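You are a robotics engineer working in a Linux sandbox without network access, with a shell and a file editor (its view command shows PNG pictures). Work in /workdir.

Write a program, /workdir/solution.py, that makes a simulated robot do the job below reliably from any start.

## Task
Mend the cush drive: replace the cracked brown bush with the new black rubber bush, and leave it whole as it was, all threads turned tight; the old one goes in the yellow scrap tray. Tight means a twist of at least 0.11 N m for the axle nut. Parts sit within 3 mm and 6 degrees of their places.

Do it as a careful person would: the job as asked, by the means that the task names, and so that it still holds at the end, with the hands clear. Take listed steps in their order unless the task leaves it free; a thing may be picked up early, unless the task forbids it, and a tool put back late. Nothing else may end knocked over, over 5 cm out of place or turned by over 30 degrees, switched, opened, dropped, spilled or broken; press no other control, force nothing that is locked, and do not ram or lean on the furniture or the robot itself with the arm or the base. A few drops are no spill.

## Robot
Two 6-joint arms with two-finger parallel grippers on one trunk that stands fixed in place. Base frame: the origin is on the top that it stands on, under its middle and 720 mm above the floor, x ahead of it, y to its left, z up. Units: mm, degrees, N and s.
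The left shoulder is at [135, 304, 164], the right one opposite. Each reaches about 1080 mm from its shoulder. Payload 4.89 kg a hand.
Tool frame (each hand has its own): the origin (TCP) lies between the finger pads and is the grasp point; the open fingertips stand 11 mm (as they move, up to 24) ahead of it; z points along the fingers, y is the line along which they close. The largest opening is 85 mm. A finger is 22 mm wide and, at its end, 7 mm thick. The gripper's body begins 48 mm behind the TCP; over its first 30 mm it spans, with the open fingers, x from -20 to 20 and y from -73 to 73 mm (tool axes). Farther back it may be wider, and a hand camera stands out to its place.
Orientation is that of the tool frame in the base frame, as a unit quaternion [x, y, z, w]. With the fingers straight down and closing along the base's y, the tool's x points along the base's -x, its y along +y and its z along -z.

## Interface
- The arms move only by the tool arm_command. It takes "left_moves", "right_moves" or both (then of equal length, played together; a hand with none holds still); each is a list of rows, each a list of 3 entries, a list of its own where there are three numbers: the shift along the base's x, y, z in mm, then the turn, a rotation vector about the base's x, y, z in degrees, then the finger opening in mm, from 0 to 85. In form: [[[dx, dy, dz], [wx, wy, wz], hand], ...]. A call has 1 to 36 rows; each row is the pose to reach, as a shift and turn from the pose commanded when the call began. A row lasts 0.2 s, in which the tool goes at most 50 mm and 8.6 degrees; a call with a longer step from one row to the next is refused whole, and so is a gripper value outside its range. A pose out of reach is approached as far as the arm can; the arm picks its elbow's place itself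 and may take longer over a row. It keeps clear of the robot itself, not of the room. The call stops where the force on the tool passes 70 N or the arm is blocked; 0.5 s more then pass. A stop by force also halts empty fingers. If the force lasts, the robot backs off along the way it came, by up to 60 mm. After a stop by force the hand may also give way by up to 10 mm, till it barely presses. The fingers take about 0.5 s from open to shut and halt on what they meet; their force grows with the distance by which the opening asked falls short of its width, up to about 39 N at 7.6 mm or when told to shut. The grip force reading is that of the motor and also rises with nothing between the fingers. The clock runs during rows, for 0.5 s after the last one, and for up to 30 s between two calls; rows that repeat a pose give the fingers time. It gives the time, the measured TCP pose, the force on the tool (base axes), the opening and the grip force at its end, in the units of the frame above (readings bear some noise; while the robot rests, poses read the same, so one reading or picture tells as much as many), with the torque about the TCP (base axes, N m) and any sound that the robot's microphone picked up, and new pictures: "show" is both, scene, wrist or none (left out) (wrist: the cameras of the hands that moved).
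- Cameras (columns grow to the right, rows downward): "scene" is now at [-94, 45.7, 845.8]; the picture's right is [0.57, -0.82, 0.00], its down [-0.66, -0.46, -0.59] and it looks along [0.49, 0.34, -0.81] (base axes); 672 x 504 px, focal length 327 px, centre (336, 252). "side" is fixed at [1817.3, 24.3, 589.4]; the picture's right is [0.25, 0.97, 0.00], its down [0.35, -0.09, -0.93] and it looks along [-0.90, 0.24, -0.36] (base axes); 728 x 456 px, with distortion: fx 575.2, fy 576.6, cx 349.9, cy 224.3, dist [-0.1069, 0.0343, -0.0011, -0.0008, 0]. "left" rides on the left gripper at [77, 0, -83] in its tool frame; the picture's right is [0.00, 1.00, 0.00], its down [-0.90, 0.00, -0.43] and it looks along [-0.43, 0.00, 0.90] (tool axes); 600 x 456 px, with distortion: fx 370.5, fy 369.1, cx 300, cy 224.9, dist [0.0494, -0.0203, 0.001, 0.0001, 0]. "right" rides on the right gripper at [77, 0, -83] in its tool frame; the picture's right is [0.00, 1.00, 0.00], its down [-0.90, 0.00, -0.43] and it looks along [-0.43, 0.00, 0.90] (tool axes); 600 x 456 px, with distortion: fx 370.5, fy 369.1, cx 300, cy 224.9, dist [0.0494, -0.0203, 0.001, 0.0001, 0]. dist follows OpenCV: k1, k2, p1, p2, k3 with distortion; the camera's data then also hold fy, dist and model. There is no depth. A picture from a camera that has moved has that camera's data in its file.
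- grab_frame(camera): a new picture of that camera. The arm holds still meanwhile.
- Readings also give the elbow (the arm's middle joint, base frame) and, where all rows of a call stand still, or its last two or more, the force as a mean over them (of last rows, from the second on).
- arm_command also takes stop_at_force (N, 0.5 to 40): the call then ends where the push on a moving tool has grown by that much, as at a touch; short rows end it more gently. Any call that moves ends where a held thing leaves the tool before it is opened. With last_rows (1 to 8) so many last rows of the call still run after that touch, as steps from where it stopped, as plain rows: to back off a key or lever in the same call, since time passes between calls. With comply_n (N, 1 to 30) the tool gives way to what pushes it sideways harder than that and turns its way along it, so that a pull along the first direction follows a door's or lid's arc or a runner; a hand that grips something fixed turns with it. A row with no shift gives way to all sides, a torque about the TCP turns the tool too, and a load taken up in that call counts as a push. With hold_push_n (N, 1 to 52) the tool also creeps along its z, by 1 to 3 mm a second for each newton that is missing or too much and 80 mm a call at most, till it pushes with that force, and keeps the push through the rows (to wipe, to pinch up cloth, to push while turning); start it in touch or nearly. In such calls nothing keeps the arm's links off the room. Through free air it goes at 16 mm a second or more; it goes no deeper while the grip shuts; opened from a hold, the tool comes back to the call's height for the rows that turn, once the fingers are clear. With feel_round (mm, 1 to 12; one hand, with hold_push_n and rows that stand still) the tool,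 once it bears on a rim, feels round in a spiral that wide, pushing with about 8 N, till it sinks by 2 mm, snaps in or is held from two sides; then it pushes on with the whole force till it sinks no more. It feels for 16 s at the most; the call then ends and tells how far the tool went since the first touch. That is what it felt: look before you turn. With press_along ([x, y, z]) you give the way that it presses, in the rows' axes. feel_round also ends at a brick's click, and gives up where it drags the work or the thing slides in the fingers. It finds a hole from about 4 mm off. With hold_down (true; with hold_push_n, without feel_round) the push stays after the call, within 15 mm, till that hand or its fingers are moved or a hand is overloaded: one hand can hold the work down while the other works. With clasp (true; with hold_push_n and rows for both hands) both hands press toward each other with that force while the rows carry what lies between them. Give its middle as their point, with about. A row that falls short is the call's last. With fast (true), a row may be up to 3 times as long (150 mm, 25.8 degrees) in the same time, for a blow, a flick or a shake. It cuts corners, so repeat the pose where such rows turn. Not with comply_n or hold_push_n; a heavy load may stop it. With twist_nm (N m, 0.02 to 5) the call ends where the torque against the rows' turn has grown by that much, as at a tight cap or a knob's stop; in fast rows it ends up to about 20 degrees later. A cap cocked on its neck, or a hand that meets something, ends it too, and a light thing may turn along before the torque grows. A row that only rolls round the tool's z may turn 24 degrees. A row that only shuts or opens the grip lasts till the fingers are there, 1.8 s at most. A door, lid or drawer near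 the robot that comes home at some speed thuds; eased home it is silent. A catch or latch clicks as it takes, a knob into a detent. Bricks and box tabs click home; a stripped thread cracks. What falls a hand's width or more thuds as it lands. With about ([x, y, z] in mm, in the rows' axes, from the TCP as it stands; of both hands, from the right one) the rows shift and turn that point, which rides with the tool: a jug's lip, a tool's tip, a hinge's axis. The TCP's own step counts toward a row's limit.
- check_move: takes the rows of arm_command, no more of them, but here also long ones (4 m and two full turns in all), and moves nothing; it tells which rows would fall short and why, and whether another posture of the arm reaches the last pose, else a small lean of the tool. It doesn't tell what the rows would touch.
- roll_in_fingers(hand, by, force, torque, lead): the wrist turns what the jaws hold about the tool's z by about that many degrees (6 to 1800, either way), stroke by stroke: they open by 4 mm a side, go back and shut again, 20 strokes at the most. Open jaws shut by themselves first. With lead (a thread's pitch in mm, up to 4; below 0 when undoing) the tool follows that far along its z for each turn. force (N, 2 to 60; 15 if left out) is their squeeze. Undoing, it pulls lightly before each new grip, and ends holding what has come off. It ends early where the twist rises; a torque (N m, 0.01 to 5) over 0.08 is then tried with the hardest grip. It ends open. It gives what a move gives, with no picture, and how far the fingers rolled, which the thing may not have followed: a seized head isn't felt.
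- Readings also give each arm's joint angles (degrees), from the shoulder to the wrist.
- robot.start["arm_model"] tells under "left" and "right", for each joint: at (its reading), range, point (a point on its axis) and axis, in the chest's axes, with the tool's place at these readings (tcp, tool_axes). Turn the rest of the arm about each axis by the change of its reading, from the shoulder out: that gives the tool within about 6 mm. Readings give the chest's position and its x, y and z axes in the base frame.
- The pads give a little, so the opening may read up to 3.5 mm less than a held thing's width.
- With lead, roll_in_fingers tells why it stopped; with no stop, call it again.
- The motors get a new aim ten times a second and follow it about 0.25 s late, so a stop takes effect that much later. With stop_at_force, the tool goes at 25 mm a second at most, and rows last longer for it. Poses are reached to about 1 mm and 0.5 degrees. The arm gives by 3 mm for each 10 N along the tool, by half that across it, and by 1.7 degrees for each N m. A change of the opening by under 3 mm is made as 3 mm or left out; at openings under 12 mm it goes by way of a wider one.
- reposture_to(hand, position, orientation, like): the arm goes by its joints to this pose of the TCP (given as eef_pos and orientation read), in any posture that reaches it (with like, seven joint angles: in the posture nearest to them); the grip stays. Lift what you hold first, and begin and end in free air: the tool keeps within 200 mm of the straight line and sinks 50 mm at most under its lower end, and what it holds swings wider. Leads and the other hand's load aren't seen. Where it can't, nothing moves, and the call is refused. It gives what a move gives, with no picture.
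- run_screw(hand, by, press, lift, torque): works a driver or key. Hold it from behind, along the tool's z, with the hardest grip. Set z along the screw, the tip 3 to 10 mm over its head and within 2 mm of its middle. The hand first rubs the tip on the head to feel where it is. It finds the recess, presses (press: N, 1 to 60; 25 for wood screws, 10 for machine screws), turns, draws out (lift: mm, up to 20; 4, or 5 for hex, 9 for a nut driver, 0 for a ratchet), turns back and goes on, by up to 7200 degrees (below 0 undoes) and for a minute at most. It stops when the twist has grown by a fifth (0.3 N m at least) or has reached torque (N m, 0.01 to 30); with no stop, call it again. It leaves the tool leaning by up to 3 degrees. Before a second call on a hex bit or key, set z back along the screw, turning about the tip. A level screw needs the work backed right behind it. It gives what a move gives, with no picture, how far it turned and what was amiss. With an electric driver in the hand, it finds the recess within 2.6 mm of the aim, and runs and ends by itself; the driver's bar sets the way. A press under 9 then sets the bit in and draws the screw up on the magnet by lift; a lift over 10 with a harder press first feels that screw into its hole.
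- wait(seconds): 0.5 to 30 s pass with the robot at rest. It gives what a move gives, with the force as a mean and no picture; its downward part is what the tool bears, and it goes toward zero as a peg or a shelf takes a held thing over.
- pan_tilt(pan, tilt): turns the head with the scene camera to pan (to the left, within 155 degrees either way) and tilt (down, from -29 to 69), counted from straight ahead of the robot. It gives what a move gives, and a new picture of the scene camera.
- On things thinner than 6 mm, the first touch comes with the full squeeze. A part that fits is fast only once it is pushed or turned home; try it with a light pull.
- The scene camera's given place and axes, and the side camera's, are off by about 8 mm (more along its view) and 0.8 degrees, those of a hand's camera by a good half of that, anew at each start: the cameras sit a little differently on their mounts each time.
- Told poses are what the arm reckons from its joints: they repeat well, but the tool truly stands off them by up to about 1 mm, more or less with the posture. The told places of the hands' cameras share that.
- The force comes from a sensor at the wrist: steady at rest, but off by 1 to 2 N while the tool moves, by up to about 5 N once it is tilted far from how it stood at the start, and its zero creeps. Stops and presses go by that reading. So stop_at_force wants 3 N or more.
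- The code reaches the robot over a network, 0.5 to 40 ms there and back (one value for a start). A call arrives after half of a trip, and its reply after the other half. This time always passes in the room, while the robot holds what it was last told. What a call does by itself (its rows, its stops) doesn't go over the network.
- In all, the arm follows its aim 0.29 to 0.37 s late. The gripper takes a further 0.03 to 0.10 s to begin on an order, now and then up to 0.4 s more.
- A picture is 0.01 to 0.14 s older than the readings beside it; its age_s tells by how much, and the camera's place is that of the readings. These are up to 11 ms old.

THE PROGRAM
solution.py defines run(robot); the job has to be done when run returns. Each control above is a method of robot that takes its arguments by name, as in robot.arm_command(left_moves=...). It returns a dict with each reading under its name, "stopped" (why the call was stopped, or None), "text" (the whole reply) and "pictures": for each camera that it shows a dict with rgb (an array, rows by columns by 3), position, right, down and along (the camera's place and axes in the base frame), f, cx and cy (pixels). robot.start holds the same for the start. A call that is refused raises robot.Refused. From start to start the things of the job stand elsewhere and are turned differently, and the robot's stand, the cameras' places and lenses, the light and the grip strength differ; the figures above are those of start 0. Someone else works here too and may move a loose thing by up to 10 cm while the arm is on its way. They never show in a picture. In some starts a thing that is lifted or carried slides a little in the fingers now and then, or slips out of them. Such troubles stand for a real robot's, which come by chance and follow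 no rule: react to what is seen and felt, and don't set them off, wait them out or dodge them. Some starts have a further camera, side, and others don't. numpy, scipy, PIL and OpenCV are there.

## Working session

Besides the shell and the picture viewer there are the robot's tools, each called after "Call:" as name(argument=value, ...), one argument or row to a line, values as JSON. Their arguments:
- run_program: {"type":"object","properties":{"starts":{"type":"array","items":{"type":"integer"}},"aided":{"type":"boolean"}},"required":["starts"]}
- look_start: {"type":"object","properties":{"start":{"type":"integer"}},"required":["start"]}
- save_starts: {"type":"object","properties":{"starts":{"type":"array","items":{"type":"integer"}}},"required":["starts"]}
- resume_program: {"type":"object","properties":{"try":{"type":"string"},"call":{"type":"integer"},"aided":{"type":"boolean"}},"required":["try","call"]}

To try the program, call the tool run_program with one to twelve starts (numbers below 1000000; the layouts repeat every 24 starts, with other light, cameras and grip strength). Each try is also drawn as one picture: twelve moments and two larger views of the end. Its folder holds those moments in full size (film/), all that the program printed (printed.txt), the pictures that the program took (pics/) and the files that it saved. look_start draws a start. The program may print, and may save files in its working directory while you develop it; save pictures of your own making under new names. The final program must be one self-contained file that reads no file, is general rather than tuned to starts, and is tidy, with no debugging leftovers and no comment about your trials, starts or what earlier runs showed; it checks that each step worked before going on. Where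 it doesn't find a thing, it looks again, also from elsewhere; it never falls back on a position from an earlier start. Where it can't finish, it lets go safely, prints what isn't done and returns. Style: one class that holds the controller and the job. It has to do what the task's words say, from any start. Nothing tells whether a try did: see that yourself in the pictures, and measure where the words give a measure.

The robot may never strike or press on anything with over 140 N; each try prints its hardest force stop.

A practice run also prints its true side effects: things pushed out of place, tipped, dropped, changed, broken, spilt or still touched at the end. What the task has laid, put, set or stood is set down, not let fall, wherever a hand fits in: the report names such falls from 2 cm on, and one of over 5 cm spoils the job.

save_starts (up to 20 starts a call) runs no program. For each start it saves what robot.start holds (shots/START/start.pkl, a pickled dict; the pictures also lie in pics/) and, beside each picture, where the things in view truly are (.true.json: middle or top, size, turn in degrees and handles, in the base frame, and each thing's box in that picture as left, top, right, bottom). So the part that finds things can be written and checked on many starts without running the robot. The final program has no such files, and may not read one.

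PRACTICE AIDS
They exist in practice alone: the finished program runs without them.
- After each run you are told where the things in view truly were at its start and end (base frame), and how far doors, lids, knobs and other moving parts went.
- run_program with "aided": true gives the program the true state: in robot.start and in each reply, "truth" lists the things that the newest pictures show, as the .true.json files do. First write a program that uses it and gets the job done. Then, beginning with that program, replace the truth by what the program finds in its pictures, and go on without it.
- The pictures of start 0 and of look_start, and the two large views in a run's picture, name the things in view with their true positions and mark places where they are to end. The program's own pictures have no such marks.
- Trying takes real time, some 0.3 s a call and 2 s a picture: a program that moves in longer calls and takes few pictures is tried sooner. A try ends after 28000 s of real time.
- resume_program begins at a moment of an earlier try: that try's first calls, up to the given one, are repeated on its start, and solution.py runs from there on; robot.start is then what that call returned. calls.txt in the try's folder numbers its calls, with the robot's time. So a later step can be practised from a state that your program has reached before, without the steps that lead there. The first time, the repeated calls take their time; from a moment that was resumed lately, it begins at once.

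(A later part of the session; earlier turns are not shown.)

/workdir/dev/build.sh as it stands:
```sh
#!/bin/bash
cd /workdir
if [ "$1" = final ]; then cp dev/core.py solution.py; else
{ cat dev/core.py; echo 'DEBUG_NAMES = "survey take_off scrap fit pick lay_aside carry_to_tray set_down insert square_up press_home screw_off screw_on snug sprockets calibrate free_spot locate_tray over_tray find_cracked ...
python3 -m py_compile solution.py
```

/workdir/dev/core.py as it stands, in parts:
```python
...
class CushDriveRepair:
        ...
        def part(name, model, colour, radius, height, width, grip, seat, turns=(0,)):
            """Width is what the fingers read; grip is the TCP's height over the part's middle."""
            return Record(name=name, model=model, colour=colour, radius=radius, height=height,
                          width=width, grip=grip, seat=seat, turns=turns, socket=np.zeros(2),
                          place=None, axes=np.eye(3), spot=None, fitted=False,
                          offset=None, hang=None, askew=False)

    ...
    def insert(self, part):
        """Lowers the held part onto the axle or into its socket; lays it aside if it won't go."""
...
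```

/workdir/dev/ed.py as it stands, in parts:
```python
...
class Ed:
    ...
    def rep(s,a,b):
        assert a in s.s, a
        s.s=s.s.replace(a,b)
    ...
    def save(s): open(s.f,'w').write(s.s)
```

```bash
cd /workdir; sed -n 420,800p dev/core.py
```

```text
            self.play([(self.aim, self.yaw, self.pitch)] * 2, hold_push_n=10, feel_round=5)
        if self.tcp[2] < entry - 2 and apart(self.tcp, over) < 7:
            return True
        self.lay_aside(part)
        return False

    def square_up(self, carrier):
        """Measures how the carrier hangs in the fingers and turns its pins over the bushes."""
        view = self.snapshot()
        guesses = [self.slide(view, CARRIER, carrier.place - [0, 0, sag], turn(z=self.hub_yaw + t), 8)
                   for sag in (0, 4, 8) for t in np.arange(-15, 16, 2.5)]
        _, place, axes = max(guesses, key=lambda guess: guess[0])
        place, axes = self.refine([view], CARRIER, place, axes, range(6))
        if self.agreement(view, CARRIER, place, axes) > 0.5:
            carrier.offset = (place - self.tcp) @ self.tool_axes
            self.move(self.aim, yaw=self.yaw - wrap(heading(axes[:, 0]) - self.hub_yaw, 90))

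    def press_home(self, bush):
        """Presses on the bush with shut fingers till it snaps into its socket."""
        seat = self.seat_of(bush)
        top = seat[2] + bush.height / 2 + self.fingertips(0)
        snapped = "snap" in self.reading["text"]
        self.move([*self.aim[:2], top + 16], step=15)
        self.jaws(0)
        self.move([*seat[:2], top + 16])
        self.move([*seat[:2], top - 4], step=5, stop_at_force=5)
        for push in (20, 35, 50):
            self.play([(self.aim, self.yaw, self.pitch)] * 5, hold_push_n=push)
            if snapped or "snap" in self.reading["text"]:
                return True
        return self.tcp[2] < top + 1

    def screw_off(self):
        """Undoes the gripped nut stroke by stroke till a light pull lifts it."""
        for _ in range(14):
            start, slack = self.aim, self.force[2]
            self.move(start + [0, 0, 3], step=2)
            if self.force[2] - slack > -2.5:
                return
            self.move(start)
            if self.yaw > self.roll_range()[1] - 60:
                self.regrip(-1)
            self.stroke(self.roll_range()[1])
        raise RuntimeError("the axle nut doesn't come off")

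    def screw_on(self):
        """Runs the held nut down its thread and tightens it; the fingers end open."""
        tight = False
        self.move(self.aim - [0, 0, 0.7])
        for count in range(11):
            if count:
                self.regrip(1)
            if not self.stroke(self.roll_range()[0] + 12, 22 if count < 5 else 9, twist_nm=0.15):
                tight = self.snug()
                if tight:
                    break
        self.release()
        return tight

    def snug(self):
        for _ in range(8):
            self.move(self.aim, yaw=self.yaw - 1.5)
            if self.reading["left_ft_torque"][2] > SNUG:
                return True
        return False

    def stroke(self, yaw, pace=22, **options):
        """Rolls the hand to a yaw while it follows the thread."""
        return self.move(self.aim + [0, 0, PITCH * (yaw - self.yaw) / 360], yaw=yaw, pace=pace, **options)

    def regrip(self, way):
        """Lets go of the nut and takes it by other flats, as far round as the wrist goes."""
        limit = self.roll_range()[way > 0]
        self.jaws(self.nut.width + 12)
        self.move([*self.hub[:2], self.aim[2]], pace=22,
                  yaw=self.yaw + way * 60 * np.floor(way * (limit - self.yaw) / 60 + 0.05))
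        self.trim()
        self.jaws(self.nut.width - 10)

    # ------------------------------------------------------------------ finding things

    def sprockets(self, views, foot):
        """Places that look like a dark disc with a bright middle, the likeliest first."""
        step, found = 4, []
        radius = np.hypot(*np.mgrid[-20:21, -20:21]) * step
        middle, ring = [(m / m.sum()).astype(np.float32) for m in (radius < 24, (radius > 48) & (radius < 66))]
        for view in views:
            grid = self.grid(view.tcp, 500, step, foot or SPROCKET_TOP)
            colours, seen = self.rectify(view, grid)
            light = np.log(colours.mean(2) + 10)
            dark = cv2.filter2D(light, -1, ring)
            spread = np.sqrt(np.abs(cv2.filter2D(light ** 2, -1, ring) - dark ** 2))
            merit = (cv2.filter2D(light, -1, middle) - dark - 1.5 * spread) * (cv2.filter2D(seen * 1.0, -1, ring) > 0.9)
            peaks = (merit > 0.1) & (merit == cv2.dilate(merit, np.ones((31, 31))))
            found += zip(merit[peaks], grid[peaks])
        return self.distinct(found, 40)[:4]

    @staticmethod
    def distinct(rated, spacing):
        places = []
        for _, place in sorted(rated, key=lambda entry: -entry[0]):
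            if all(apart(place, other) > spacing for other in places):
                places.append(place)
        return places

    def calibrate(self, guess, far_views):
        """Looks at the drive from three sides, and solves for its place and the camera's mount."""
        def spot(view, near, yaws):
            _, *pose = max((self.slide(view, DRIVE, np.array([*near[:2], z]), turn(z=yaw), 25)
                            for yaw in yaws for z in (-8, 0, 8)), key=lambda match: match[0])
            pose = self.refine([view], DRIVE, *pose, (0, 1, 2, 5))
            return pose if self.agreement(view, DRIVE, *pose) > 0.6 else None

        first = self.look(guess, SURVEY - 100)
        pose = spot(first, guess, self.carrier.turns)
        if pose is None:
            return False
        place, axes = np.array([*pose[0][:2], 0]), pose[1]
        sightings = []
        self.close_views = [self.look(place, INSPECT, yaw) for yaw in (120, 0, -120)]
        for view in self.close_views + [first] + far_views:
            pose = spot(view, place, [heading(axes[:, 0])])
            if pose is not None:
                sightings.append((view, self.measure(view, DRIVE, *pose, 2)))
        if len(sightings) < 4:
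            return False
        place, axes = self.adjust(sightings, place, axes, (0, 1, 5), 7, with_mount=True)
        views = [view for view, _ in sightings]
        place, axes = self.refine(views, DRIVE, place, axes, (0, 1, 5), with_mount=True)
        self.hub, self.hub_yaw = place, heading(axes[:, 0])
        if np.median([self.agreement(view, DRIVE, place, axes) for view in views]) > 0.65:
            return True
        self.mount = np.zeros(6)
        return False

    def map_table(self, views):
        """Maps the bare table top around the drive."""
        step = 3
        grid = self.grid(self.hub, 540, step, 0)
        around = np.abs(apart(grid, self.hub) - 135) < 15
        pictures = [self.rectify(view, grid) for view in views]
        tone = np.median(np.concatenate([colours[seen & around] for colours, seen in pictures]), 0)
        bare = np.zeros(around.shape, np.uint8)
        for view, (colours, seen) in zip(views, pictures):
            light = colours.mean(2) + 1
            tint = np.abs(colours / light[..., None] - tone / tone.mean()).max(2)
            energy = cv2.dilate(view.tensor[..., 0] + view.tensor[..., 1], np.ones((3, 3)))
            edge = self.sample(energy, self.project(view, grid)) > 3 * view.noise + (0.02 * light) ** 2
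            plain = seen & ~edge & (tint < 0.09) & (np.abs(np.log(light / tone.mean())) < 0.5)
            _, labels = cv2.connectedComponents(plain.astype(np.uint8), connectivity=4)
            if (plain & around).any():
                bare[labels == np.bincount(labels[plain & around]).argmax()] = 1
        bare[self.on_plate(grid)] = 0
        _, labels, stats, _ = cv2.connectedComponentsWithStats(1 - bare)
        areas = stats[labels, cv2.CC_STAT_AREA] * step ** 2
        bare[areas < 100] = 1

        def depth(mask):
            return cv2.distanceTransform(mask.astype(np.uint8), cv2.DIST_L2, 5) * step
        self.table = Record(grid=grid, step=step, tone=tone, room=depth(bare), beyond=depth(1 - bare),
                            inland=depth(bare | (areas < 80000)))

    def unknown(self, points):
        """How far places lie outside the bare table top, the drive and the tray."""
        cells = np.round((points[..., :2] - self.table.grid[0, 0, :2]) / self.table.step).astype(int)
        cells = np.clip(cells, 0, len(self.table.grid) - 1)
        known = self.on_plate(points, 15) | self.in_tray(points, -15)
        return np.where(known, 0, self.table.beyond[cells[..., 1], cells[..., 0]])

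    def headroom(self, places):
        """The TCP's height at which the hand passes whatever may stand on unknown ground."""
        if self.tray is None:
            return 0
        around = np.asarray(places)[..., None, :2] + polar(100, np.arange(0, 360, 30))
        return min(3 * self.unknown(around).max() - 30, 300)

    def on_plate(self, points, margin=0):
        local = (points[..., :2] - self.hub[:2]) @ turn(z=self.hub_yaw)[:2, :2]
        return np.abs(local).max(-1) < PLATE_SIDE / 2 + margin

    def in_tray(self, points, margin):
        local = (points[..., :2] - self.tray.place[:2]) @ turn(z=self.tray.yaw)[:2, :2]
        return (np.abs(local) < np.array([65, 50]) - margin).all(-1)

    def support(self, points):
        """Height of what a loose thing would rest on."""
        carrier = self.carrier.place
        return np.select([apart(points, carrier) < SPROCKET_RADIUS - 3, apart(points, self.hub) < HUB_RADIUS,
                          self.on_plate(points), self.in_tray(points, 3)],
                         [carrier[2] + 6.7, HUB_TOP, PLATE_TOP, TRAY_FLOOR], 0.0)

    def relief(self, points, but, slope=1.8):
        """Height of the obstacles at some places; unknown ground is taken to rise steeply."""
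        radius = apart(points, self.hub)
        heights = [slope * self.unknown(points), self.on_plate(points) * 13.0, (radius < 25) * (AXLE_TOP + 8.0),
                   (radius < SPROCKET_RADIUS + 3) * (SPROCKET_TOP if self.carrier.fitted else HUB_TOP),
                   (self.in_tray(points, -6) & ~self.in_tray(points, 8)) * float(TRAY_RIM)]
        for other in self.parts:
            if other is not but and other.place is not None:
                heights.append((apart(points, other.place) < other.radius + 4) * (other.place[2] + other.height / 2))
        return np.max(heights, 0)

    def free_spot(self, part, leaning=False):
        """A bare spot near the drive, clear of the table's edges and of the forearm's side."""
        grid, room = self.table.grid, self.table.room
        for other in self.parts + self.blocked:
            if other is not part:
                for place in (other.place, getattr(other, "spot", None)):
                    if place is not None:
                        room = np.minimum(room, apart(grid, place) - other.radius)
        room = np.minimum(room, apart(grid, self.tray.place) - 80)
        ample = part.radius + (25 if part is self.carrier else 42)
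        cost = (apart(grid, self.hub) + 12 * np.maximum(ample - room, 0)
                + 12 * np.maximum(grid[..., 1] - self.hub[1] - 20, 0) + np.maximum(grid[..., 0] - self.hub[0], 0)
                + 5 * np.maximum(105 - self.table.inland, 0))
        if leaning:
            for along, underside in ((40, 10), (80, 10), (120, 15), (160, 30), (220, 50), (280, 50)):
                for across in (-70, -35, 0, 35, 70):
                    under = grid + turn(z=LEAN_YAW) @ [along, across, 0]
                    cost += 50 * np.maximum(self.relief(under, part, 0) - underside, 0)
        cost[(room < max(part.radius + 5, 30)) | (np.abs(apart(grid, SHOULDER) - 500) > 260)] = np.inf
        if np.isinf(cost.min()):
            raise RuntimeError(f"there is no room for the {part.name}")
        return grid[np.unravel_index(cost.argmin(), cost.shape)][:2]

    @staticmethod
    def yellow(colours):
        green, blue = colours[..., 1], colours[..., 2]
        return green - blue > 0.42 * (green + blue) + 5

    def over_tray(self, view):
        grid = self.grid(view.tcp, 36, 2, TRAY_FLOOR)
        colours, seen = self.rectify(view, grid)
        return self.yellow(colours[seen & (grid[..., 2] > 0)]).mean() > 0.8

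    def locate_tray(self, views=()):
        """Finds the yellow tray in the given pictures, from above its last place, or from afar."""
        def pictures():
            yield from views
            if self.tray is not None:
                yield self.look(self.tray.place, 230)
            for vantage, yaw in VANTAGES:
                yield self.look(vantage, SURVEY, yaw)

        for view in pictures():
            grid = self.grid(view.tcp, 600, 3, TRAY_RIM / 2)
            colours, seen = self.rectify(view, grid)
            _, labels, stats, _ = cv2.connectedComponentsWithStats((self.yellow(colours) & seen).astype(np.uint8))
            for label in 1 + np.argsort(-stats[1:, cv2.CC_STAT_AREA])[:3]:
                blob = labels == label
                middle, sides, angle = cv2.minAreaRect(grid[blob][:, :2].astype(np.float32))
                whole = seen[cv2.dilate(blob.astype(np.uint8), np.ones((3, 3))) > 0].mean() > 0.99
                if whole and 90 < min(sides) < 135 and 120 < max(sides) < 175 and 9 * blob.sum() > 0.7 * np.prod(sides):
                    self.tray = Record(place=np.array([*middle, 0]), yaw=wrap(angle + 90 * (sides[1] > sides[0]), 180))
                    return
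        raise RuntimeError("the scrap tray isn't found")

    def find_cracked_bush(self):
        """Tells the brown bush from the black ones in the open hub."""
        sockets = polar(PIN_CIRCLE, self.hub_yaw + np.array(DIAGONALS))
        rim = polar(9.5, np.arange(0, 360, 20))
        top = self.old_bush.seat + self.old_bush.height / 2
        for yaw in (0, 90, -90):
            view = self.look(self.hub, INSPECT, yaw)
            warmth = [self.warmth(self.colour_at(view, np.c_[self.hub[:2] + socket + rim, np.full(len(rim), top)]))
                      for socket in sockets]
            if max(warmth) > sorted(warmth)[-2] + 0.15:
                self.old_bush.socket = self.new_bush.socket = sockets[np.argmax(warmth)]
                self.old_bush.place = self.seat_of(self.old_bush)
                return
        raise RuntimeError("no brown bush is seen in the hub")

    def locate(self, part, views=()):
        """Finds a part where it should be, else around there, else anywhere on the table."""
        last = part.place
        if last is not None and last[2] > 30 and apart(last, self.seat_of(part)) < 70 and self.see_fitted(part):
            return
        part.fitted = False
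        if last is not None and self.see_loose(part, last):
            return

        def pictures():
            yield from views
            if last is not None:
                for yaw in (0, 150, -90):
                    yield self.look(last, max(250, self.headroom(last)), yaw)
            for vantage, yaw in VANTAGES:
                yield self.look(vantage, SURVEY, yaw)

        tried = []
        for view in pictures():
            for guess in self.candidates(self.without_others(view, part), part):
                if all(apart(guess, other) > 6 for other in tried):
                    tried.append(guess)
                    if self.see_loose(part, guess):
                        return
        if last is None or not self.see_fitted(part):
            raise RuntimeError(f"the {part.name} isn't found")

    def see_fitted(self, part):
        """Looks for a part on the axle or in its socket, at any height."""
        seat = self.seat_of(part)
        if part.model is BUSH:
            view = self.look(seat, CRUISE, wrap(heading(part.socket) + 90, 180))
            post, reach = solid(circle(16), 0, HUB_TOP, drawn=False), 14
        else:
            view = self.look(seat, INSPECT)
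            post, reach = solid(circle(6), 0, AXLE_TOP, drawn=False), min(AXLE_TOP + 4 - seat[2], 20)
        turns = self.hub_yaw + np.arange(-10, 11, 2.5) if part is self.carrier else part.turns
        part.fitted = False
        for rises in (np.arange(-2, 3), np.arange(3, reach)):
            poses = [(part.model + raised([post], -seat[2] - rise), seat + [0, 0, rise], turn(z=yaw))
                     for rise in rises for yaw in turns]
            model, place, axes = max(poses, key=lambda pose: self.agreement(view, *pose))
            place, axes = self.refine([view], model, place, axes, (2, 5) if len(turns) > 1 else (2,), (2, 1.5))
            if self.agreement(view, model, place, axes) > 0.45 and self.right_colour(view, part, place, axes):
                part.place, part.axes, part.fitted = place, axes, True
                if self.is_seated(part):
                    part.place[2] = seat[2]
                return True
        return False

    def see_loose(self, part, guess):
        """Looks closely for a part near a place; from two sides unless it plainly stands there."""
        yaw = np.clip(heading(self.hub - guess), -150, 165) if apart(guess, self.hub) < 150 else 0
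        height = max(CRUISE, self.rest_height(part, guess) + 110, self.headroom(guess))
        first = self.without_others(self.look(guess, height, yaw), part)
        merit, place, axes = self.match(first, part, guess, 15)
        if merit < 0.33:
            return False
        if merit < 0.7 or tilt(axes) > 1 or self.rest_height(part, place) > TRAY_FLOOR:
            second = self.without_others(self.look(place, height, yaw + (70 if yaw < 60 else -70)), part)
            merit, place, axes = self.match_both([first, second], part, place)
            if merit < 0.44:
                return False
        part.place, part.axes = place, axes
        return True

    def rest_height(self, part, points):
        return np.zeros(np.shape(points)[:-1]) if part is self.carrier else self.support(points)

    def without_others(self, view, part):
        """A picture without the edges of the known things that a part could be mistaken for."""
        def ring(middle, radius, yaw, height):
            return [np.array([*middle[:2] + polar(radius, yaw + angle), height]) for angle in DIAGONALS]

        drums = [(bolt, 7, 1) for bolt in ring(self.hub, BOLT_CIRCLE, self.hub_yaw, 8)]
        drums += [(self.hub + [0, 0, AXLE_TOP - 25], 7, 25)]
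        drums += [(other.place, other.radius, other.height / 2) for other in self.parts
                  if other is not part and other is not self.carrier and other.place is not None]
        if part is not self.carrier:
            place, yaw = self.carrier.place, heading(self.carrier.axes[:, 0])
            drums += [(stud, 7.5, 3) for stud in ring(place, PIN_CIRCLE, yaw, place[2] + 9.5)]
            drums += [(place + [0, 0, 16], 17, 1)]
        if not self.carrier.fitted:
            drums += [(bush, 13, 5) for bush in ring(self.hub, PIN_CIRCLE, self.hub_yaw, HUB_TOP + 5)
                      if apart(bush, self.seat_of(self.old_bush)) > 10]
        keep = np.ones(view.rgb.shape[:2], np.uint8)
        for middle, radius, half in drums:
            rim = np.c_[polar(radius + 1, np.arange(0, 720, 30)), np.repeat([-half, half], 12)]
            cv2.fillConvexPoly(keep, cv2.convexHull(np.round(self.project(view, middle + rim)).astype(np.int32)), 0)
        return Record(**{**vars(view), "field": view.field * keep[..., None], "tensor": view.tensor * keep[..., None]})

    def candidates(self, view, part):
        """The likeliest places of a part in a picture."""
        if part is self.carrier:
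            return self.sprockets([view], 25)
        found = []
        for cell in self.table.grid[::14, ::14].reshape(-1, 3):
            if self.unknown(cell) < 25 and self.in_sight(view, self.project(view, cell + [0, 0, self.support(cell)])):
                merit, place, _ = self.match(view, part, cell, 24)
                if merit > 0.35 and self.unknown(place) < 15:
                    found.append((merit - (0 if part.place is None else apart(place, part.place) / 2000), place))
        return self.distinct(found, 15)[:3]

    def stances(self, part):
        """The ways a part may rest; it stands upright unless it has been handled."""
        if part is self.carrier:
            return [turn(z=heading(part.axes[:, 0]) + yaw) for yaw in part.turns]
        stances = [turn(z=yaw) for yaw in part.turns]
        if part.hang is not None:
```

```bash
cd /workdir; sed -n 800,1153p dev/core.py
```

```text
        if part.hang is not None:
            slants = [(35, 45, 0), (65, 30, 0), (90, 20, 0)]
            if part is self.nut:
                slants = [(27, 45, 0), (27, 45, 30), (110, 15, 0), (180, 90, 0)]
            stances += [turn(z=yaw) @ turn(y=slant) @ turn(z=spin)
                        for slant, step, spin in slants for yaw in range(0, 360, step)]
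        return stances

    def match(self, view, part, near, reach):
        """The best fit of a part that rests within reach of a place."""
        around = near[:2] + np.vstack([[0, 0], polar(reach, np.arange(0, 360, 45))])
        fits = [self.slide(view, part.model, np.array([*near[:2], floor + self.depth(part, axes)]), axes, reach)
                for floor in np.unique(self.rest_height(part, around)) for axes in self.stances(part)]
        fits.sort(key=lambda fit: -fit[0])
        best = (0.0, None, None)
        for upright, free in ((True, (0, 1, 5) if len(part.turns) > 1 else (0, 1)), (False, (0, 1, 3, 4, 5))):
            for _, place, axes in [fit for fit in fits if fit[0] > 0.27 and (tilt(fit[2]) < 1) == upright][:3]:
                resting = abs(place[2] - self.depth(part, axes) - self.rest_height(part, place)) < 1
                place, axes = self.refine([view], part.model, place, axes, free, (2.5, 1.5))
                merit = self.agreement(view, part.model, place, axes) - 0.04 * (not upright) - 0.08 * (not resting)
                if merit > best[0] and self.right_colour(view, part, place, axes):
                    best = (merit, place, axes)
        return best

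    def match_both(self, views, part, place):
        """The pose along the first picture's line of sight that fits two pictures best."""
        eye = self.camera(views[0])[0]
        line = place + np.arange(-30, 31, 2.0)[:, None] * (eye - place) / (eye - place)[2]
        fits = []
        for axes in self.stances(part):
            merit, middle, _ = self.slide(views[0], part.model, place, axes, 4)
            fits.append((merit, middle - place, axes))
        poses = []
        for _, shift, axes in sorted(fits, key=lambda fit: -fit[0])[:6]:
            middle = max(line + shift, key=lambda point: self.agreement(views[1], part.model, point, axes))
            poses.append(self.refine(views, part.model, middle, axes, range(6), (3, 2, 1.5)))
        merit, place, axes = max(((np.mean([self.agreement(view, part.model, *pose) for view in views]), *pose)
                                  for pose in poses), key=lambda fit: fit[0])
        if self.toppling(part, axes) < tilt(axes):
            axes = axes @ turn(x=180)
        if tilt(axes) < 10:
            axes = turn(z=heading(axes[:, 0]))
            standing = self.rest_height(part, place) + part.height / 2
            place[2] = standing if abs(place[2] - standing) < 2.5 else place[2]
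        return merit, place, axes

    @staticmethod
    def warmth(colour):
        return (colour[0] - colour[2]) / (colour[0] + colour[2] + 10)

    def colour_at(self, view, points):
        return np.median(self.sample(view.rgb, self.project(view, points))[:, 0], 0)

    def right_colour(self, view, part, place, axes):
        ring = polar(0.72 * part.radius, np.arange(0, 360, 20))
        colour = self.colour_at(view, place + np.c_[ring, np.full(len(ring), part.height / 3)] @ axes.T)
        warm = self.warmth(colour) > self.warmth(self.table.tone) / 2 + 0.2
        dark = not warm and colour.mean() < 0.5 * self.table.tone.mean()
        return {"warm": warm, "dark": dark, None: True}[part.colour]

    # ------------------------------------------------------------------ pictures

    def look(self, place, height, yaw=0.0):
        self.travel(place, height, yaw, WIDE_OPEN if self.held is None else self.opening)
        return self.snapshot()

    def snapshot(self):
        """A picture with its camera's pose, its gradient tensor and its field of edge directions."""
        picture = self.robot.grab_frame(camera="left")["pictures"]["left"]
        return self.make_view(picture, self.tcp, self.tool_axes, self.reading["left_opening"])

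    def make_view(self, picture, tcp, tool_axes, opening):
        rgb = cv2.GaussianBlur(np.asarray(picture["rgb"], np.float32), (0, 0), 0.8)
        gx, gy = cv2.Sobel(rgb, -1, 1, 0) / 8, cv2.Sobel(rgb, -1, 0, 1) / 8
        xx, yy, xy = (gx * gx).mean(2), (gy * gy).mean(2), (gx * gy).mean(2)
        noise = 1.5 + 4 * float(np.median(xx + yy))
        lens = np.array([[picture["f"], 0, picture["cx"]], [0, picture.get("fy", picture["f"]), picture["cy"]], [0, 0, 1]])
        return Record(rgb=rgb, tensor=np.dstack([xx, yy, xy]), noise=noise,
                      field=np.dstack([xx - yy, 2 * xy]) / (xx + yy + noise)[..., None],
                      lens=lens, dist=np.array(picture.get("dist", np.zeros(5)), float),
                      eye=tcp + tool_axes @ self.lens_place, axes=self.lens_axes @ tool_axes.T,
                      tcp=tcp, tool_axes=tool_axes, opening=opening)

    def camera(self, view, mount=None):
        mount = self.mount if mount is None else mount
        return view.eye + mount[:3] @ view.axes, turn(*mount[3:]) @ view.axes

    def project(self, view, points, mount=None):
        eye, axes = self.camera(view, mount)
        local = (points - eye) @ axes.T
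        x, y = np.moveaxis(np.clip(local[..., :2] / np.maximum(local[..., 2:], 1), -1.3, 1.3), -1, 0)
        k1, k2, p1, p2, k3 = view.dist
        r = x * x + y * y
        gain = 1 + r * (k1 + r * (k2 + r * k3))
        bent = np.stack([x * gain + 2 * p1 * x * y + p2 * (r + 2 * x * x),
                         y * gain + 2 * p2 * x * y + p1 * (r + 2 * y * y)], -1)
        return bent * np.diag(view.lens)[:2] + view.lens[:2, 2]

    def unproject(self, view, pixel, height):
        eye, axes = self.camera(view)
        ray = np.append(cv2.undistortPoints(pixel.reshape(1, 1, 2), view.lens, view.dist), 1) @ axes
        return eye + ray * (height - eye[2]) / ray[2]

    def in_sight(self, view, pixels):
        """Which pixels lie in the picture and clear of the fingers."""
        tips = [[11, side * view.opening / 2, self.fingertips(view.opening)] for side in (-1, 1)]
        tips = self.project(view, view.tcp + tips @ view.tool_axes.T)
        u, v = pixels[..., 0], pixels[..., 1]
        rows, columns = view.rgb.shape[:2]
        return ((u > 3) & (u < columns - 4) & (v > 3) & (v < rows - 4)
                & ((v < tips[:, 1].min() - 6) | ((u > tips[0, 0] + 4) & (u < tips[1, 0] - 4))))

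    @staticmethod
    def sample(image, pixels, how=cv2.INTER_LINEAR):
        pixels = np.ascontiguousarray(pixels, np.float32).reshape(len(pixels), -1, 2)
        return cv2.remap(image, pixels, None, how, borderMode=cv2.BORDER_REPLICATE)

    @staticmethod
    def grid(middle, half, step, height):
        x, y = np.meshgrid(*[m + np.arange(-half, half + 1, step) for m in middle[:2]])
        return np.dstack([x, y, np.full(x.shape, float(height))])

    def rectify(self, view, grid):
        pixels = self.project(view, grid)
        return self.sample(view.rgb, pixels), self.in_sight(view, pixels)

    # ------------------------------------------------------------------ edge models

    @staticmethod
    def visible_edges(model, eye):
        """Points on a model's edges, and their directions, as seen from a place in its frame."""
        points, directions = [], []
        for body in model:
            xy, along = body.outline[0] + body.at, body.outline[1]
            thickness, distance = body.high - body.low, np.linalg.norm(eye - [*body.at, body.high])
            facing = (eye[0] - xy[:, 0]) * along[:, 1] - (eye[1] - xy[:, 1]) * along[:, 0]
            ribs = list(body.ribs)
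            if body.drawn and (thickness > 0.1 or abs(eye[2] - body.high) > 0.3 * distance):
                distinct = facing * thickness > 0.008 * distance ** 2
                near_face, far_face = (body.high, body.low) if eye[2] > body.low else (body.low, body.high)
                rims = [(far_face, facing > 0), (near_face, distinct | (facing <= 0))]
                if abs(eye[2] - near_face) < 0.15 * distance:
                    rims[1] = (near_face, distinct)
                for z, keep in rims:
                    points.append(np.c_[xy[keep], np.full(keep.sum(), z)])
                    directions.append(np.c_[along[keep], np.zeros(keep.sum())])
                if thickness > 5:
                    ribs += list(xy[(facing > 0) != np.roll(facing > 0, -1)])
            for rib in ribs:
                count = int(thickness * apart(eye, rib) / distance / 1.2)
                z = body.low + thickness * (np.arange(count) + 0.5) / max(count, 1)
                points.append(np.c_[np.tile(rib, (count, 1)), z])
                directions.append(np.tile([0, 0, 1.0], (count, 1)))
        points, directions = np.vstack(points), np.vstack(directions)
        rays = (eye - points) / np.linalg.norm(eye - points, axis=1)[:, None]
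        climb = np.where(np.abs(rays[:, 2]) < 1e-3, 1e-3, rays[:, 2])
        clear = np.ones(len(points), bool)
        for body in model:
            rim = body.outline[0]
            if body.high - body.low < 1 and len(rim) < 100:
                continue
            ends = (np.array([[body.low - 0.1], [body.high - 0.1]]) - points[:, 2]) / climb
            near, far = np.maximum(ends.min(0), 0), np.minimum(ends.max(0), 40 + 2 * (body.high - body.low) + 4 * rim.max())
            lengths = near[:, None] + (far - near)[:, None] * np.linspace(0, 1, 9) ** 2
            x, y = np.moveaxis((points[:, :2] - body.at)[:, None] + lengths[..., None] * rays[:, None, :2], -1, 0)
            radius = np.interp(np.arctan2(y, x), np.arctan2(rim[:, 1], rim[:, 0]), np.hypot(*rim.T), period=2 * np.pi)
            clear &= ~((np.hypot(x, y) < radius - 0.25).any(1) & (far > near))
        return points[clear], directions[clear]

    def edges(self, view, model, place, axes):
        """A model's edge points that a picture shows, their pixels and normals, and their share."""
        points, directions = self.visible_edges(model, (self.camera(view)[0] - place) @ axes)
        pixels = self.project(view, place + points @ axes.T)
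        along = self.project(view, place + (points + 0.1 * directions) @ axes.T) - pixels
        lengths = np.linalg.norm(along, axis=1) + 1e-9
        normals = along[:, ::-1] * [1, -1] / lengths[:, None]
        seen = self.in_sight(view, pixels)
        kept = seen & ((lengths > 0.35 * lengths.max()) | (directions[:, 2] > 0))
        return points[kept], pixels[kept], normals[kept], min(1.0, seen.mean() / 0.6)

    @staticmethod
    def pattern(normals):
        """Edge directions as doubled angles, weighted so that mere parallel lines don't match."""
        x, y = normals.T
        doubled = np.c_[x * x - y * y, 2 * x * y]
        weights = doubled - doubled.mean(0)
        return weights / max((weights * doubled).sum(), 0.5 * len(normals))

    def agreement(self, view, model, place, axes):
        """How well the picture's edges run along the model's: near 1 if well, near 0 by chance."""
        points, pixels, normals, share = self.edges(view, model, place, axes)
        if len(points) < 10:
            return 0.0
        return share * (self.sample(view.field, pixels)[:, 0] * self.pattern(normals)).sum()

    def slide(self, view, model, place, axes, reach):
        """Shifts a model level, within reach, to where it agrees best with the picture."""
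        points, pixels, normals, share = self.edges(view, model, place, axes)
        if len(points) < 10:
            return 0.0, place, axes
        middle = place + axes @ points.mean(0)
        pad = int(reach * view.lens[0, 0] / ((middle - view.eye) @ view.axes[2])) + 1
        cells = np.round(pixels).astype(int)
        (left, top), (width, height) = cells.min(0), np.ptp(cells, axis=0) + 1
        template = np.zeros((height, width, 2), np.float32)
        np.add.at(template, (cells[:, 1] - top, cells[:, 0] - left), self.pattern(normals))
        field = cv2.copyMakeBorder(view.field, pad, pad, pad, pad, cv2.BORDER_CONSTANT)
        field = field[top:top + height + 2 * pad, left:left + width + 2 * pad]
        _, merit, _, shift = cv2.minMaxLoc(cv2.matchTemplate(field, template, cv2.TM_CCORR))
        moved = self.unproject(view, self.project(view, middle) + shift - pad, middle[2])
        return share * merit, place + moved - middle, axes

    def measure(self, view, model, place, axes, window):
        """Finds the picture's edge beside each model point: points, pixels, normals, weights."""
        points, pixels, normals, _ = self.edges(view, model, place, axes)
        if not len(points):
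            return points, pixels, normals, np.zeros(0)
        steps = np.arange(-window - 0.5, window + 0.6, 0.5)
        xx, yy, xy = np.moveaxis(self.sample(view.tensor, pixels[:, None] + steps[:, None] * normals[:, None], cv2.INTER_CUBIC), -1, 0)
        x, y = normals[:, :1], normals[:, 1:]
        slope = np.sqrt(np.maximum(xx * x * x + yy * y * y + 2 * xy * x * y, 1e-6))
        peak = (slope[:, 1:-1] >= slope[:, :-2]) & (slope[:, 1:-1] > slope[:, 2:])
        merit = peak * np.sqrt(slope[:, 1:-1]) * np.exp(-(steps[1:-1] / window) ** 2)
        row, best = np.arange(len(points)), merit.argmax(1) + 1
        before, at, after = slope[row, best - 1], slope[row, best], slope[row, best + 1]
        offsets = steps[best] + 0.25 * np.clip((before - after) / np.minimum(before - 2 * at + after, -1e-6), -1, 1)
        weights = peak.any(1) * np.minimum(at ** 2 / ((xx + yy)[row, best] + 3 * view.noise), 1) ** 2
        return points, pixels + offsets[:, None] * normals, normals, weights

    def refine(self, views, model, place, axes, free, windows=(4, 2.5, 1.5), with_mount=False):
        for window in windows:
            sightings = [(view, self.measure(view, model, place, axes, window)) for view in views]
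            place, axes = self.adjust(sightings, place, axes, free, window / 3, with_mount)
        return place, axes

    def adjust(self, sightings, place, axes, free, tolerance, with_mount):
        """Robust least squares for the free ones of x, y, z and the turns about them."""
        free = list(free)

        def unpack(values):
            change = np.zeros(6)
            change[free] = values[:len(free)]
            return place + change[:3], turn(*change[3:]) @ axes, values[len(free):] if with_mount else self.mount

        def misses(values):
            new_place, new_axes, mount = unpack(values)
            return np.concatenate([((self.project(view, new_place + points @ new_axes.T, mount) - pixels) * normals).sum(1)
                                   for view, (points, pixels, normals, _) in sightings])

        values, stiffness = np.zeros(len(free)), np.full(len(free), 0.01)
        if with_mount:
            values, stiffness = np.r_[values, self.mount], np.r_[stiffness, 0.1, 0.1, 0.1, 8, 8, 8]
        for _ in range(3):
            miss = misses(values)
            slopes = np.stack([(misses(values + 0.01 * unit) - miss) / 0.01 for unit in np.eye(len(values))])
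            weighted = slopes * np.concatenate([s[3] for _, s in sightings]) / (1 + (miss / tolerance) ** 2)
            values = values - np.linalg.solve(weighted @ slopes.T + np.diag(stiffness), weighted @ miss + stiffness * values)
        place, axes, self.mount = unpack(values)
        return place, axes

    # ------------------------------------------------------------------ the arm

    @property
    def tcp(self):
        return np.array(self.reading["left_eef_pos"], float)

    @property
    def tool_axes(self):
        return Rotation.from_quat(self.reading["left_orientation"]).as_matrix()

    @property
    def force(self):
        return np.array(self.reading["left_wrist_force"], float)

    @staticmethod
    def attitude(yaw, pitch=0.0):
        return turn(z=yaw) @ turn(y=pitch) @ np.diag([-1.0, 1.0, -1.0])

    @staticmethod
    def fingertips(opening):
        """How far the fingertips stand ahead of the TCP."""
        return np.interp(opening, [20, 32, 45, 60, 85], [24, 23.4, 21.6, 18.8, 10.9])

    def roll_range(self):
        """The yaws that the wrist's last joint allows here."""
        middle = self.yaw - self.reading["left_joint angles"][-1]
        return middle - 166, middle + 166

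    def clear_right_hand(self):
        """Takes the idle hand out of the working one's way."""
        shift = min(-130 - self.reading["right_eef_pos"][1], 0)
        rows = [[[0, y, 0], [0, 0, 0], WIDE_OPEN] for y in np.linspace(0, shift, int(-shift / 30) + 2)[1:]]
        self.reading = self.robot.arm_command(right_moves=rows)

    def jaws(self, opening):
        self.opening = opening
        self.play([(self.aim, self.yaw, self.pitch)])

    def travel(self, place, height, yaw, opening):
        """Goes over a place through free air; the fingers change their opening only up there."""
        level = max(self.aim[2], height, CRUISE, self.headroom(np.linspace(self.aim[:2], place[:2], 12)))
        if level > self.aim[2] + 1:
            self.move([*self.aim[:2], level], step=25)
        self.opening = opening
        if not self.move([*place[:2], level], [*place[:2], height], yaw=yaw, pitch=0.0) and self.held is None:
            raise RuntimeError("the hand was stopped on its way")
        self.trim()

    def trim(self):
        """In free air, draws the pose believed to be commanded toward the measured one."""
        miss = self.tcp - self.aim
        twist = Rotation.from_matrix(self.tool_axes @ self.aim_axes.T).as_rotvec(degrees=True)
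        self.aim = self.aim + miss * np.where(np.abs(miss) > 1.3, 1, 0.3)
        self.aim_axes = turn(*twist * np.where(np.abs(twist) > 0.8, 1, 0.3)) @ self.aim_axes

    def move(self, *points, yaw=None, pitch=None, step=40, pace=7.5, **options):
        """Goes through some points, turning on the way to the first; tells whether it got there."""
        start = np.array([*self.aim, self.yaw, self.pitch])
        angles = [self.yaw if yaw is None else yaw, self.pitch if pitch is None else pitch]
        poses = []
        for point in points:
            end = np.array([*point, *angles])
            count = np.ceil(max(np.linalg.norm((end - start)[:3]) / step, np.linalg.norm((end - start)[3:]) / pace, 1))
            poses += [(p[:3], p[3], p[4]) for p in np.linspace(start, end, int(count) + 1)[1:]]
            start = end
        return self.play(poses, **options)

    def play(self, poses, **options):
        """Sends poses (place, yaw, pitch) as rows, and keeps track of the commanded pose."""
        for first in range(0, len(poses), 36):
            batch = poses[first:first + 36]
            rows = [[(place - self.aim).tolist(),
                     Rotation.from_matrix(self.attitude(yaw, pitch) @ self.aim_axes.T).as_rotvec(degrees=True).tolist(),
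                     float(self.opening)] for place, yaw, pitch in batch]
            joint = self.reading["left_joint angles"]
            self.reading = self.robot.arm_command(left_moves=rows, **options)
            stopped = self.reading["stopped"]
            if stopped and "row's line" in stopped:
                self.aim = np.array([*self.aim[:2], self.tcp[2]])
            elif stopped or "hold_push_n" in options:
                rolled = np.subtract(self.reading["left_joint angles"], joint)
                rough = self.yaw + rolled[-1] - rolled[0]
                self.aim, self.aim_axes = self.tcp, self.tool_axes
                self.yaw = rough + wrap(heading(self.tool_axes[:, 1]) - 90 - rough)
            else:
                place, self.yaw, self.pitch = batch[-1]
                self.aim, self.aim_axes = np.array(place, float), self.attitude(self.yaw, self.pitch)
            if stopped:
                return False
        return True


def run(robot):
    CushDriveRepair(robot).run()
```

```bash
cd /workdir; cat dev/dbg.py dev/droptest.py dev/drops.sh dev/lg.sh dev/ed.py dev/off.py dev/t5.py
```

```text
# ---- debugging wrapper
import pickle, traceback, time, builtins
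_f = open('log.txt', 'w')
def _log(*a): builtins.print(*a, file=_f, flush=True)
def _fmt(x):
    if isinstance(x, Record): return getattr(x, 'name', None) or getattr(x, 'tag', '?')
    if isinstance(x, np.ndarray): return str(np.round(x, 1).tolist()) if x.size < 4 else ('yaw%.1f tilt%.0f' % (heading(x[:, 0] if tilt(x) < 1 else x[:, 2]), tilt(x)) if x.shape == (3, 3) else 'arr')
    if isinstance(x, (list, tuple)): return '(' + ','.join(_fmt(y) for y in x) + ')'
    if isinstance(x, (float, np.floating)): return '%.2f' % x
    return str(x)
class Debug(CushDriveRepair):
    depth = 0; n = 0; quiet = 0
    def play(s, poses, **k):
        ok = super().play(poses, **k); l = s.reading
        ex = [x for x in l['text'].split('\n') if not x.startswith(('stopped', 't:', 'left', 'right', 'chest', 'head'))]
        _log('  ' * s.depth + '.', l['t'], l['left_eef_pos'], 'y%.1f' % s.yaw, 'e', np.round(s.tcp - s.aim, 1), 'F', l['left_wrist_force'], 'Tz', l['left_ft_torque'][2], 'o', l['left_opening'], k or '', (l['stopped'] or '')[:75].replace('stopped in ','').replace('(left hand)',''), ex or '')
        return ok
    def snapshot(s):
        r = s.robot.grab_frame(camera="left"); pic = r['pictures']['left']
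        v = s.make_view(pic, s.tcp, s.tool_axes, s.reading['left_opening']); s.n += 1; v.tag = 'v%02d' % s.n
        pickle.dump(dict(pic=pic, tcp=v.tcp, R=v.tool_axes, opening=v.opening, truth=r.get('truth'), mount=s.mount), open('%02d_%s.pkl' % (s.n, s.ctx), 'wb'))
        _log('  ' * s.depth + 'PIC', v.tag, 'eye', np.round(v.eye - pic['position'], 1), *[(t['name'].split()[-1], t['centre'], t['yaw'], t['tilt']) for t in r.get('truth') or [] if 'centre' in t and (t['centre'][2] < 40 or t['tilt'] > 2)])
        return v
    ctx = ''
def _wrap(name):
    f = getattr(CushDriveRepair, name)
    def g(s, *a, **k):
        if s.quiet: return f(s, *a, **k)
        s.ctx = name + ('_' + a[0].name.split()[-1] if a and hasattr(a[0], 'name') else '')
        _log('  ' * s.depth + name, _fmt(a)); s.depth += 1; t = time.process_time()
        if name == 'candidates': s.quiet += 1
        try: r = f(s, *a, **k)
        finally:
            s.depth -= 1
            if name == 'candidates': s.quiet -= 1
        extra = _fmt((a[0].place, a[0].axes, a[0].fitted)) if name in ('see_fitted', 'see_loose', 'locate') and a[0].place is not None else _fmt(a[0].offset) if name == 'square_up' else _fmt((s.hub, s.hub_yaw)) + str(np.round(s.mount, 2)) if name == 'calibrate' and s.hub is not None else _fmt((s.tray.place, s.tray.yaw)) if name == 'locate_tray' else ''
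        if r is not None or extra: _log('  ' * s.depth + '->', name, _fmt(r), extra, 'cpu%.1f' % (time.process_time() - t))
        return r
    setattr(Debug, name, g)
for _n in DEBUG_NAMES.split(): _wrap(_n)
def run(robot):
    try: Debug(robot).run()
    except Exception:
        _log(traceback.format_exc()); print(traceback.format_exc()[-400:])

# ---- drop test: lets go at a random row of some carries
import random, os
_carry, _play = Debug.carry, Debug.play
def carry(s, part, target, yaw):
    if not hasattr(s, 'rng'): s.rng = random.Random(int(abs(s.robot.start['left_eef_pos'][0] * 1000)) + SEED); s.drops = {}
    key = (part.name, apart(target, s.hub) < 60)
    s.armed = s.drops.get(key, 0) < NDROP.get(part.name, 1) and s.rng.random() < PDROP
    if s.armed: s.drops[key] = s.drops.get(key, 0) + 1
    s.calls = 0
    try: return _carry(s, part, target, yaw)
    finally: s.armed = False
def play(s, poses, **k):
    if getattr(s, 'armed', False):
        s.calls += 1
        if s.calls == 2:
            near = [i for i, p in enumerate(poses[:33]) if apart(p[0], s.hub) < NEAR and p[1] == poses[i - 1][1] and i] or [1]
            n = s.rng.choice(near); batch = poses[:n + 3][:36]
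            rows = [[(p - s.aim).tolist(), Rotation.from_matrix(s.attitude(y, t) @ s.aim_axes.T).as_rotvec(degrees=True).tolist(), float(s.opening if i < n else s.open_for(s.held) - 3)] for i, (p, y, t) in enumerate(batch)]
            s.reading = s.robot.arm_command(left_moves=rows)
            p, s.yaw, s.pitch = batch[-1]; s.aim, s.aim_axes = np.array(p, float), s.attitude(s.yaw, s.pitch)
            _log('DROP', s.held.name, np.round(poses[n][0]), 'r=%.0f' % apart(poses[n][0], s.hub))
            s.dropped = s.held.name
            return False
    return _play(s, poses, **k)
_snap = Debug.snapshot
def snapshot(s):
    v = _snap(s)
    if getattr(s, 'dropped', None):
        t = pickle.load(open('%02d_%s.pkl' % (s.n, s.ctx), 'rb'))['truth'] or []
        word = {'axle nut': 'nut', 'new bush': 'black', 'cracked bush': 'brown', 'sprocket carrier': 'carrier'}.get(s.dropped, s.dropped)
        t = [x for x in t if word in x['name'] and 'centre' in x and not (word == 'black' and x['centre'][2] == 44 and x['yaw'] == 0)]
        if t: _log('LANDED', s.dropped, t[0]['centre'], 'r=%.0f' % apart(t[0]['centre'], s.hub), 'tilt', t[0]['tilt'], v.tag); s.dropped = None
    return v
Debug.carry, Debug.play, Debug.snapshot = carry, play, snapshot
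SEED, PDROP, NEAR, NDROP = 1, 0.4, 125, {'sprocket carrier': 0}
for d in runs/$1_start*; do echo "${d#runs/}: $(grep -h '^DROP\|^LANDED' $d/log.txt | sed -E 's/^DROP (axle |cracked |new |sprocket )?(\w+) \[[^]]* ([0-9]+)\.\] /| \2 z\3 /; s/^LANDED [a-z ]+\[[0-9.-]+, [0-9.-]+, ([0-9.-]+)\.0\]/→ z\1/; s/ v[0-9]+//; s/tilt /t/' | tr '\n' ' ')"; done
#!/bin/bash
# lg.sh run from to : compact log
sed -n "${2:-1},${3:-\$}p" runs/$1/log.txt | sed -E "s/ eye \[[^]]*\].*//; s/cpu[0-9.]+//; s/: the force on the tool changed by as much as//; s/ e \[[^]]*\]//; s/^ +//; s/, /,/g; s/'//g; s/ +$//" | cut -c1-${W:-170}
import re
class Ed:
    def __init__(s, f='dev/core.py'): s.f=f; s.s=open(f).read()
    def rep(s,a,b):
        assert a in s.s, a
        s.s=s.s.replace(a,b)
    def method(s,name,new):
        i=s.s.index('    def %s('%name)
        m=re.search(r'\n\n(    def |    @|    # ---|\ndef )',s.s[i:])
        s.s=s.s[:i]+new.strip('\n')+s.s[i+m.start():] if new else s.s[:i]+s.s[i+m.start()+2:]
    def save(s): open(s.f,'w').write(s.s)
import sys; sys.path.insert(0,'dev')
from core import *
import pickle,glob,time
def job(start=0):
    r=Record(start=pickle.load(open(f'shots/{start%24}/start.pkl','rb')),Refused=KeyError)
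    return CushDriveRepair(r)
def load(j,f):
    f=sorted(glob.glob(f))[0]
    d=pickle.load(open(f,'rb')); v=j.make_view(d['pic'],d['tcp'],d['R'],d['opening']); v.truth=d.get('truth'); v.mount=d.get('mount'); return v
def draw(j,view,model,pos,rot,zoom=3,half=None):
    P,px,n,_=j.edges(view,model,pos,rot)
    c=(px.min(0)+px.max(0))/2; half=half or int((px.max(0)-px.min(0)).max()/2+10)
    M=np.array([[zoom,0,(half-c[0])*zoom],[0,zoom,(half-c[1])*zoom]])
    im=cv2.warpAffine(view.rgb[:,:,::-1].copy(),M,(int(2*half*zoom),)*2,flags=cv2.INTER_CUBIC); im=(255*(im.clip(0,255)/255.)**.7).astype(np.uint8)
    for p in px: cv2.circle(im,tuple(np.round((M@[*p,1])*4).astype(int)),4,(0,0,255),-1,cv2.LINE_AA,2)
    return im
# regression of scores on normal runs
from t3 import *
import collections
R=collections.defaultdict(list)
for s in (0,2,3,6,9,13):
    run=f'014_start{s}'
    for f in sorted(glob.glob(f'runs/{run}/*_see_*.pkl')):
        b=f.split('/')[-1][:-4]; tag=int(b[:2]); kind,name=b.split('_')[2:4]
        if name=='bush': name='old_bush' if 17<=tag<=20 else 'new_bush'
        j,v,part=state(run,tag,name)
        if kind=='loose':
            if apart(part.place,v.tcp)>10: continue
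            m,p,a=j.match(j.without_others(v,part),part,part.place,15); R['loose '+name].append((round(m,2),round(float(apart(p,part.place)),1),round(tilt(a))))
        else:
            j.look=lambda *a: v; sc=[]; ag=j.agreement
            j.agreement=lambda *a:(sc.append(ag(*a)),sc[-1])[1]
            ok=j.see_fitted(part); R['fit '+name].append((round(sc[-1],2),ok and round(float(part.place[2]),1)))
for k,v in sorted(R.items()): print(k,' '.join(str(tuple(float(y) for y in x)).replace(' ','') for x in sorted(v)[:7]))
```

```bash
cd /workdir; sed -i 's/s\.depth/s.lvl/g; s/    depth = 0; n = 0/    lvl = 0; n = 0/' dev/dbg.py
python3 - <<'E'
import sys; sys.path.insert(0,'dev')
from ed import Ed
e=Ed()
e.rep("""        for upright, free in ((True, (0, 1, 5) if len(part.turns) > 1 else (0, 1)), (False, (0, 1, 3, 4, 5))):
""","""        for upright, free in ((True, (0, 1, 5) if len(part.turns) > 1 else (0, 1)), (False, (0, 1, 3, 4, 5))):
            if best[0] > 0.7:
                break
""")
e.save()
E
time python3 dev/t5.py; cat dev/t3.py | head -40
```

```text
fit carrier (0.83,59.0) (0.83,59.0) (0.84,59.0) (0.85,59.0) (0.85,59.0) (0.85,59.0) (0.86,59.0)
fit new_bush (0.76,44.0) (0.77,44.0) (0.77,44.0) (0.8,44.0) (0.8,44.0) (0.84,44.0)
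fit nut (0.73,102.0) (0.73,102.0) (0.74,102.0) (0.74,102.0) (0.75,102.0) (0.76,102.0) (0.77,102.0)
fit old_bush (0.74,44.0) (0.75,44.0) (0.76,44.0) (0.77,44.0) (0.78,44.0) (0.78,44.0)
fit spacer (0.51,83.0) (0.52,83.0) (0.54,83.0) (0.61,83.0) (0.61,83.0) (0.61,83.0) (0.62,83.0)
fit washer (0.79,92.5) (0.82,92.5) (0.83,92.5) (0.83,92.5) (0.83,92.5) (0.85,92.5) (0.85,92.5)
loose carrier (0.86,0.4,0.0) (0.88,0.3,0.0) (0.88,0.5,0.0) (0.9,0.3,0.0) (0.9,0.7,0.0) (0.91,0.7,0.0) (0.92,0.2,0.0)
loose new_bush (0.74,1.1,0.0) (0.74,1.3,0.0) (0.84,0.7,0.0) (0.84,1.1,0.0) (0.85,0.3,0.0) (0.85,0.4,0.0) (0.85,0.5,0.0)
loose nut (0.82,0.3,0.0) (0.82,0.3,0.0) (0.83,0.9,0.0) (0.84,0.7,0.0) (0.84,1.3,0.0) (0.85,1.3,0.0) (0.86,0.5,0.0)
loose old_bush (0.76,0.6,0.0) (0.76,1.4,0.0) (0.76,1.5,0.0) (0.79,0.1,0.0) (0.8,0.3,0.0) (0.8,0.8,0.0)
loose spacer (0.84,0.2,0.0) (0.86,0.1,0.0) (0.86,0.7,0.0) (0.88,0.3,0.0) (0.88,0.6,0.0) (0.88,1.0,0.0) (0.89,0.1,0.0)
loose washer (0.96,0.1,0.0) (0.97,0.1,0.0) (0.97,0.1,0.0) (0.97,0.9,0.0) (0.97,0.9,0.0) (0.98,0.1,0.0) (0.98,0.2,0.0)
from off import *
import re,sys
def state(run,tag,part_name):
    log=open(f'runs/{run}/log.txt').read()
    j=job(int(run.split('start')[1])); m=re.search(r'calibrate True \(\[([\d.]+), ([\d.]+), 0.0\],([-\d.]+)\)',log)
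    j.hub=np.array([float(m[1]),float(m[2]),0]); j.hub_yaw=float(m[3])
    v=load(j,f'runs/{run}/{tag:02d}_*'); j.mount=v.mount
    vs=[load(j,f'runs/{run}/0{i}_*') for i in (1,2)]
    for p in j.stack: p.place,p.axes,p.fitted=j.seat_of(p),np.eye(3),True
    j.map_table(vs); j.locate_tray(vs)
    seen={}
    for i in range(1,tag+1):
        for t in pickle.load(open(glob.glob(f'runs/{run}/{i:02d}_*')[0],'rb'))['truth'] or []:
            if 'centre' in t and not('black' in t['name'] and t['centre'][2]==44): seen[t['name']]=t
    names={'axle nut':j.nut,'thick axle washer':j.washer,'wheel spacer':j.spacer,'sprocket carrier':j.carrier,'cracked brown bush':j.old_bush,'black rubber bush':j.new_bush}
    j.old_bush.socket=j.new_bush.socket=np.array([28.3,-28.3])
    for n,p in names.items():
        if n in seen: p.place=np.array(seen[n]['centre']); p.tt=seen[n]['tilt']; p.fitted=apart(p.place,j.hub)<2
    part=getattr(j,part_name); part.hang=np.eye(3)
    return j,v,part
if __name__=='__main__':
  for run,tags,name in [('015_start14',(30,),'nut'),('015_start15',(9,10,14),'nut'),('015_start16',(9,10),'nut'),('015_start8',(25,),'old_bush'),('015_start17',(22,),'old_bush'),('015_start21',(10,),'nut'),('015_start20',(25,),'old_bush'),('015_start21',(29,),'new_bush')]:
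    for tag in tags:
        j,v,part=state(run,tag,name); v=j.without_others(v,part); t=time.time(); out=[]
        d=j.distinct; j.distinct=lambda f,sp:(out.extend(sorted(f,key=lambda e:-e[0])),d(f,sp))[1]
        c=j.candidates(v,part)
        print(run,tag,name,'true',part.place,part.tt,'z%.0f'%v.tcp[2],[(np.round(p).astype(int).tolist(),round(float(max(m for m,q in out if q is p)),2)) for p in c],'%.0fs'%(time.time()-t))
real	0m41.738s
user	0m39.831s
sys	0m2.320s
```

```bash
cd /workdir; dev/build.sh dbg; ls runs | tail -3
```

```text
015_start23
015_start24
015_start8
```

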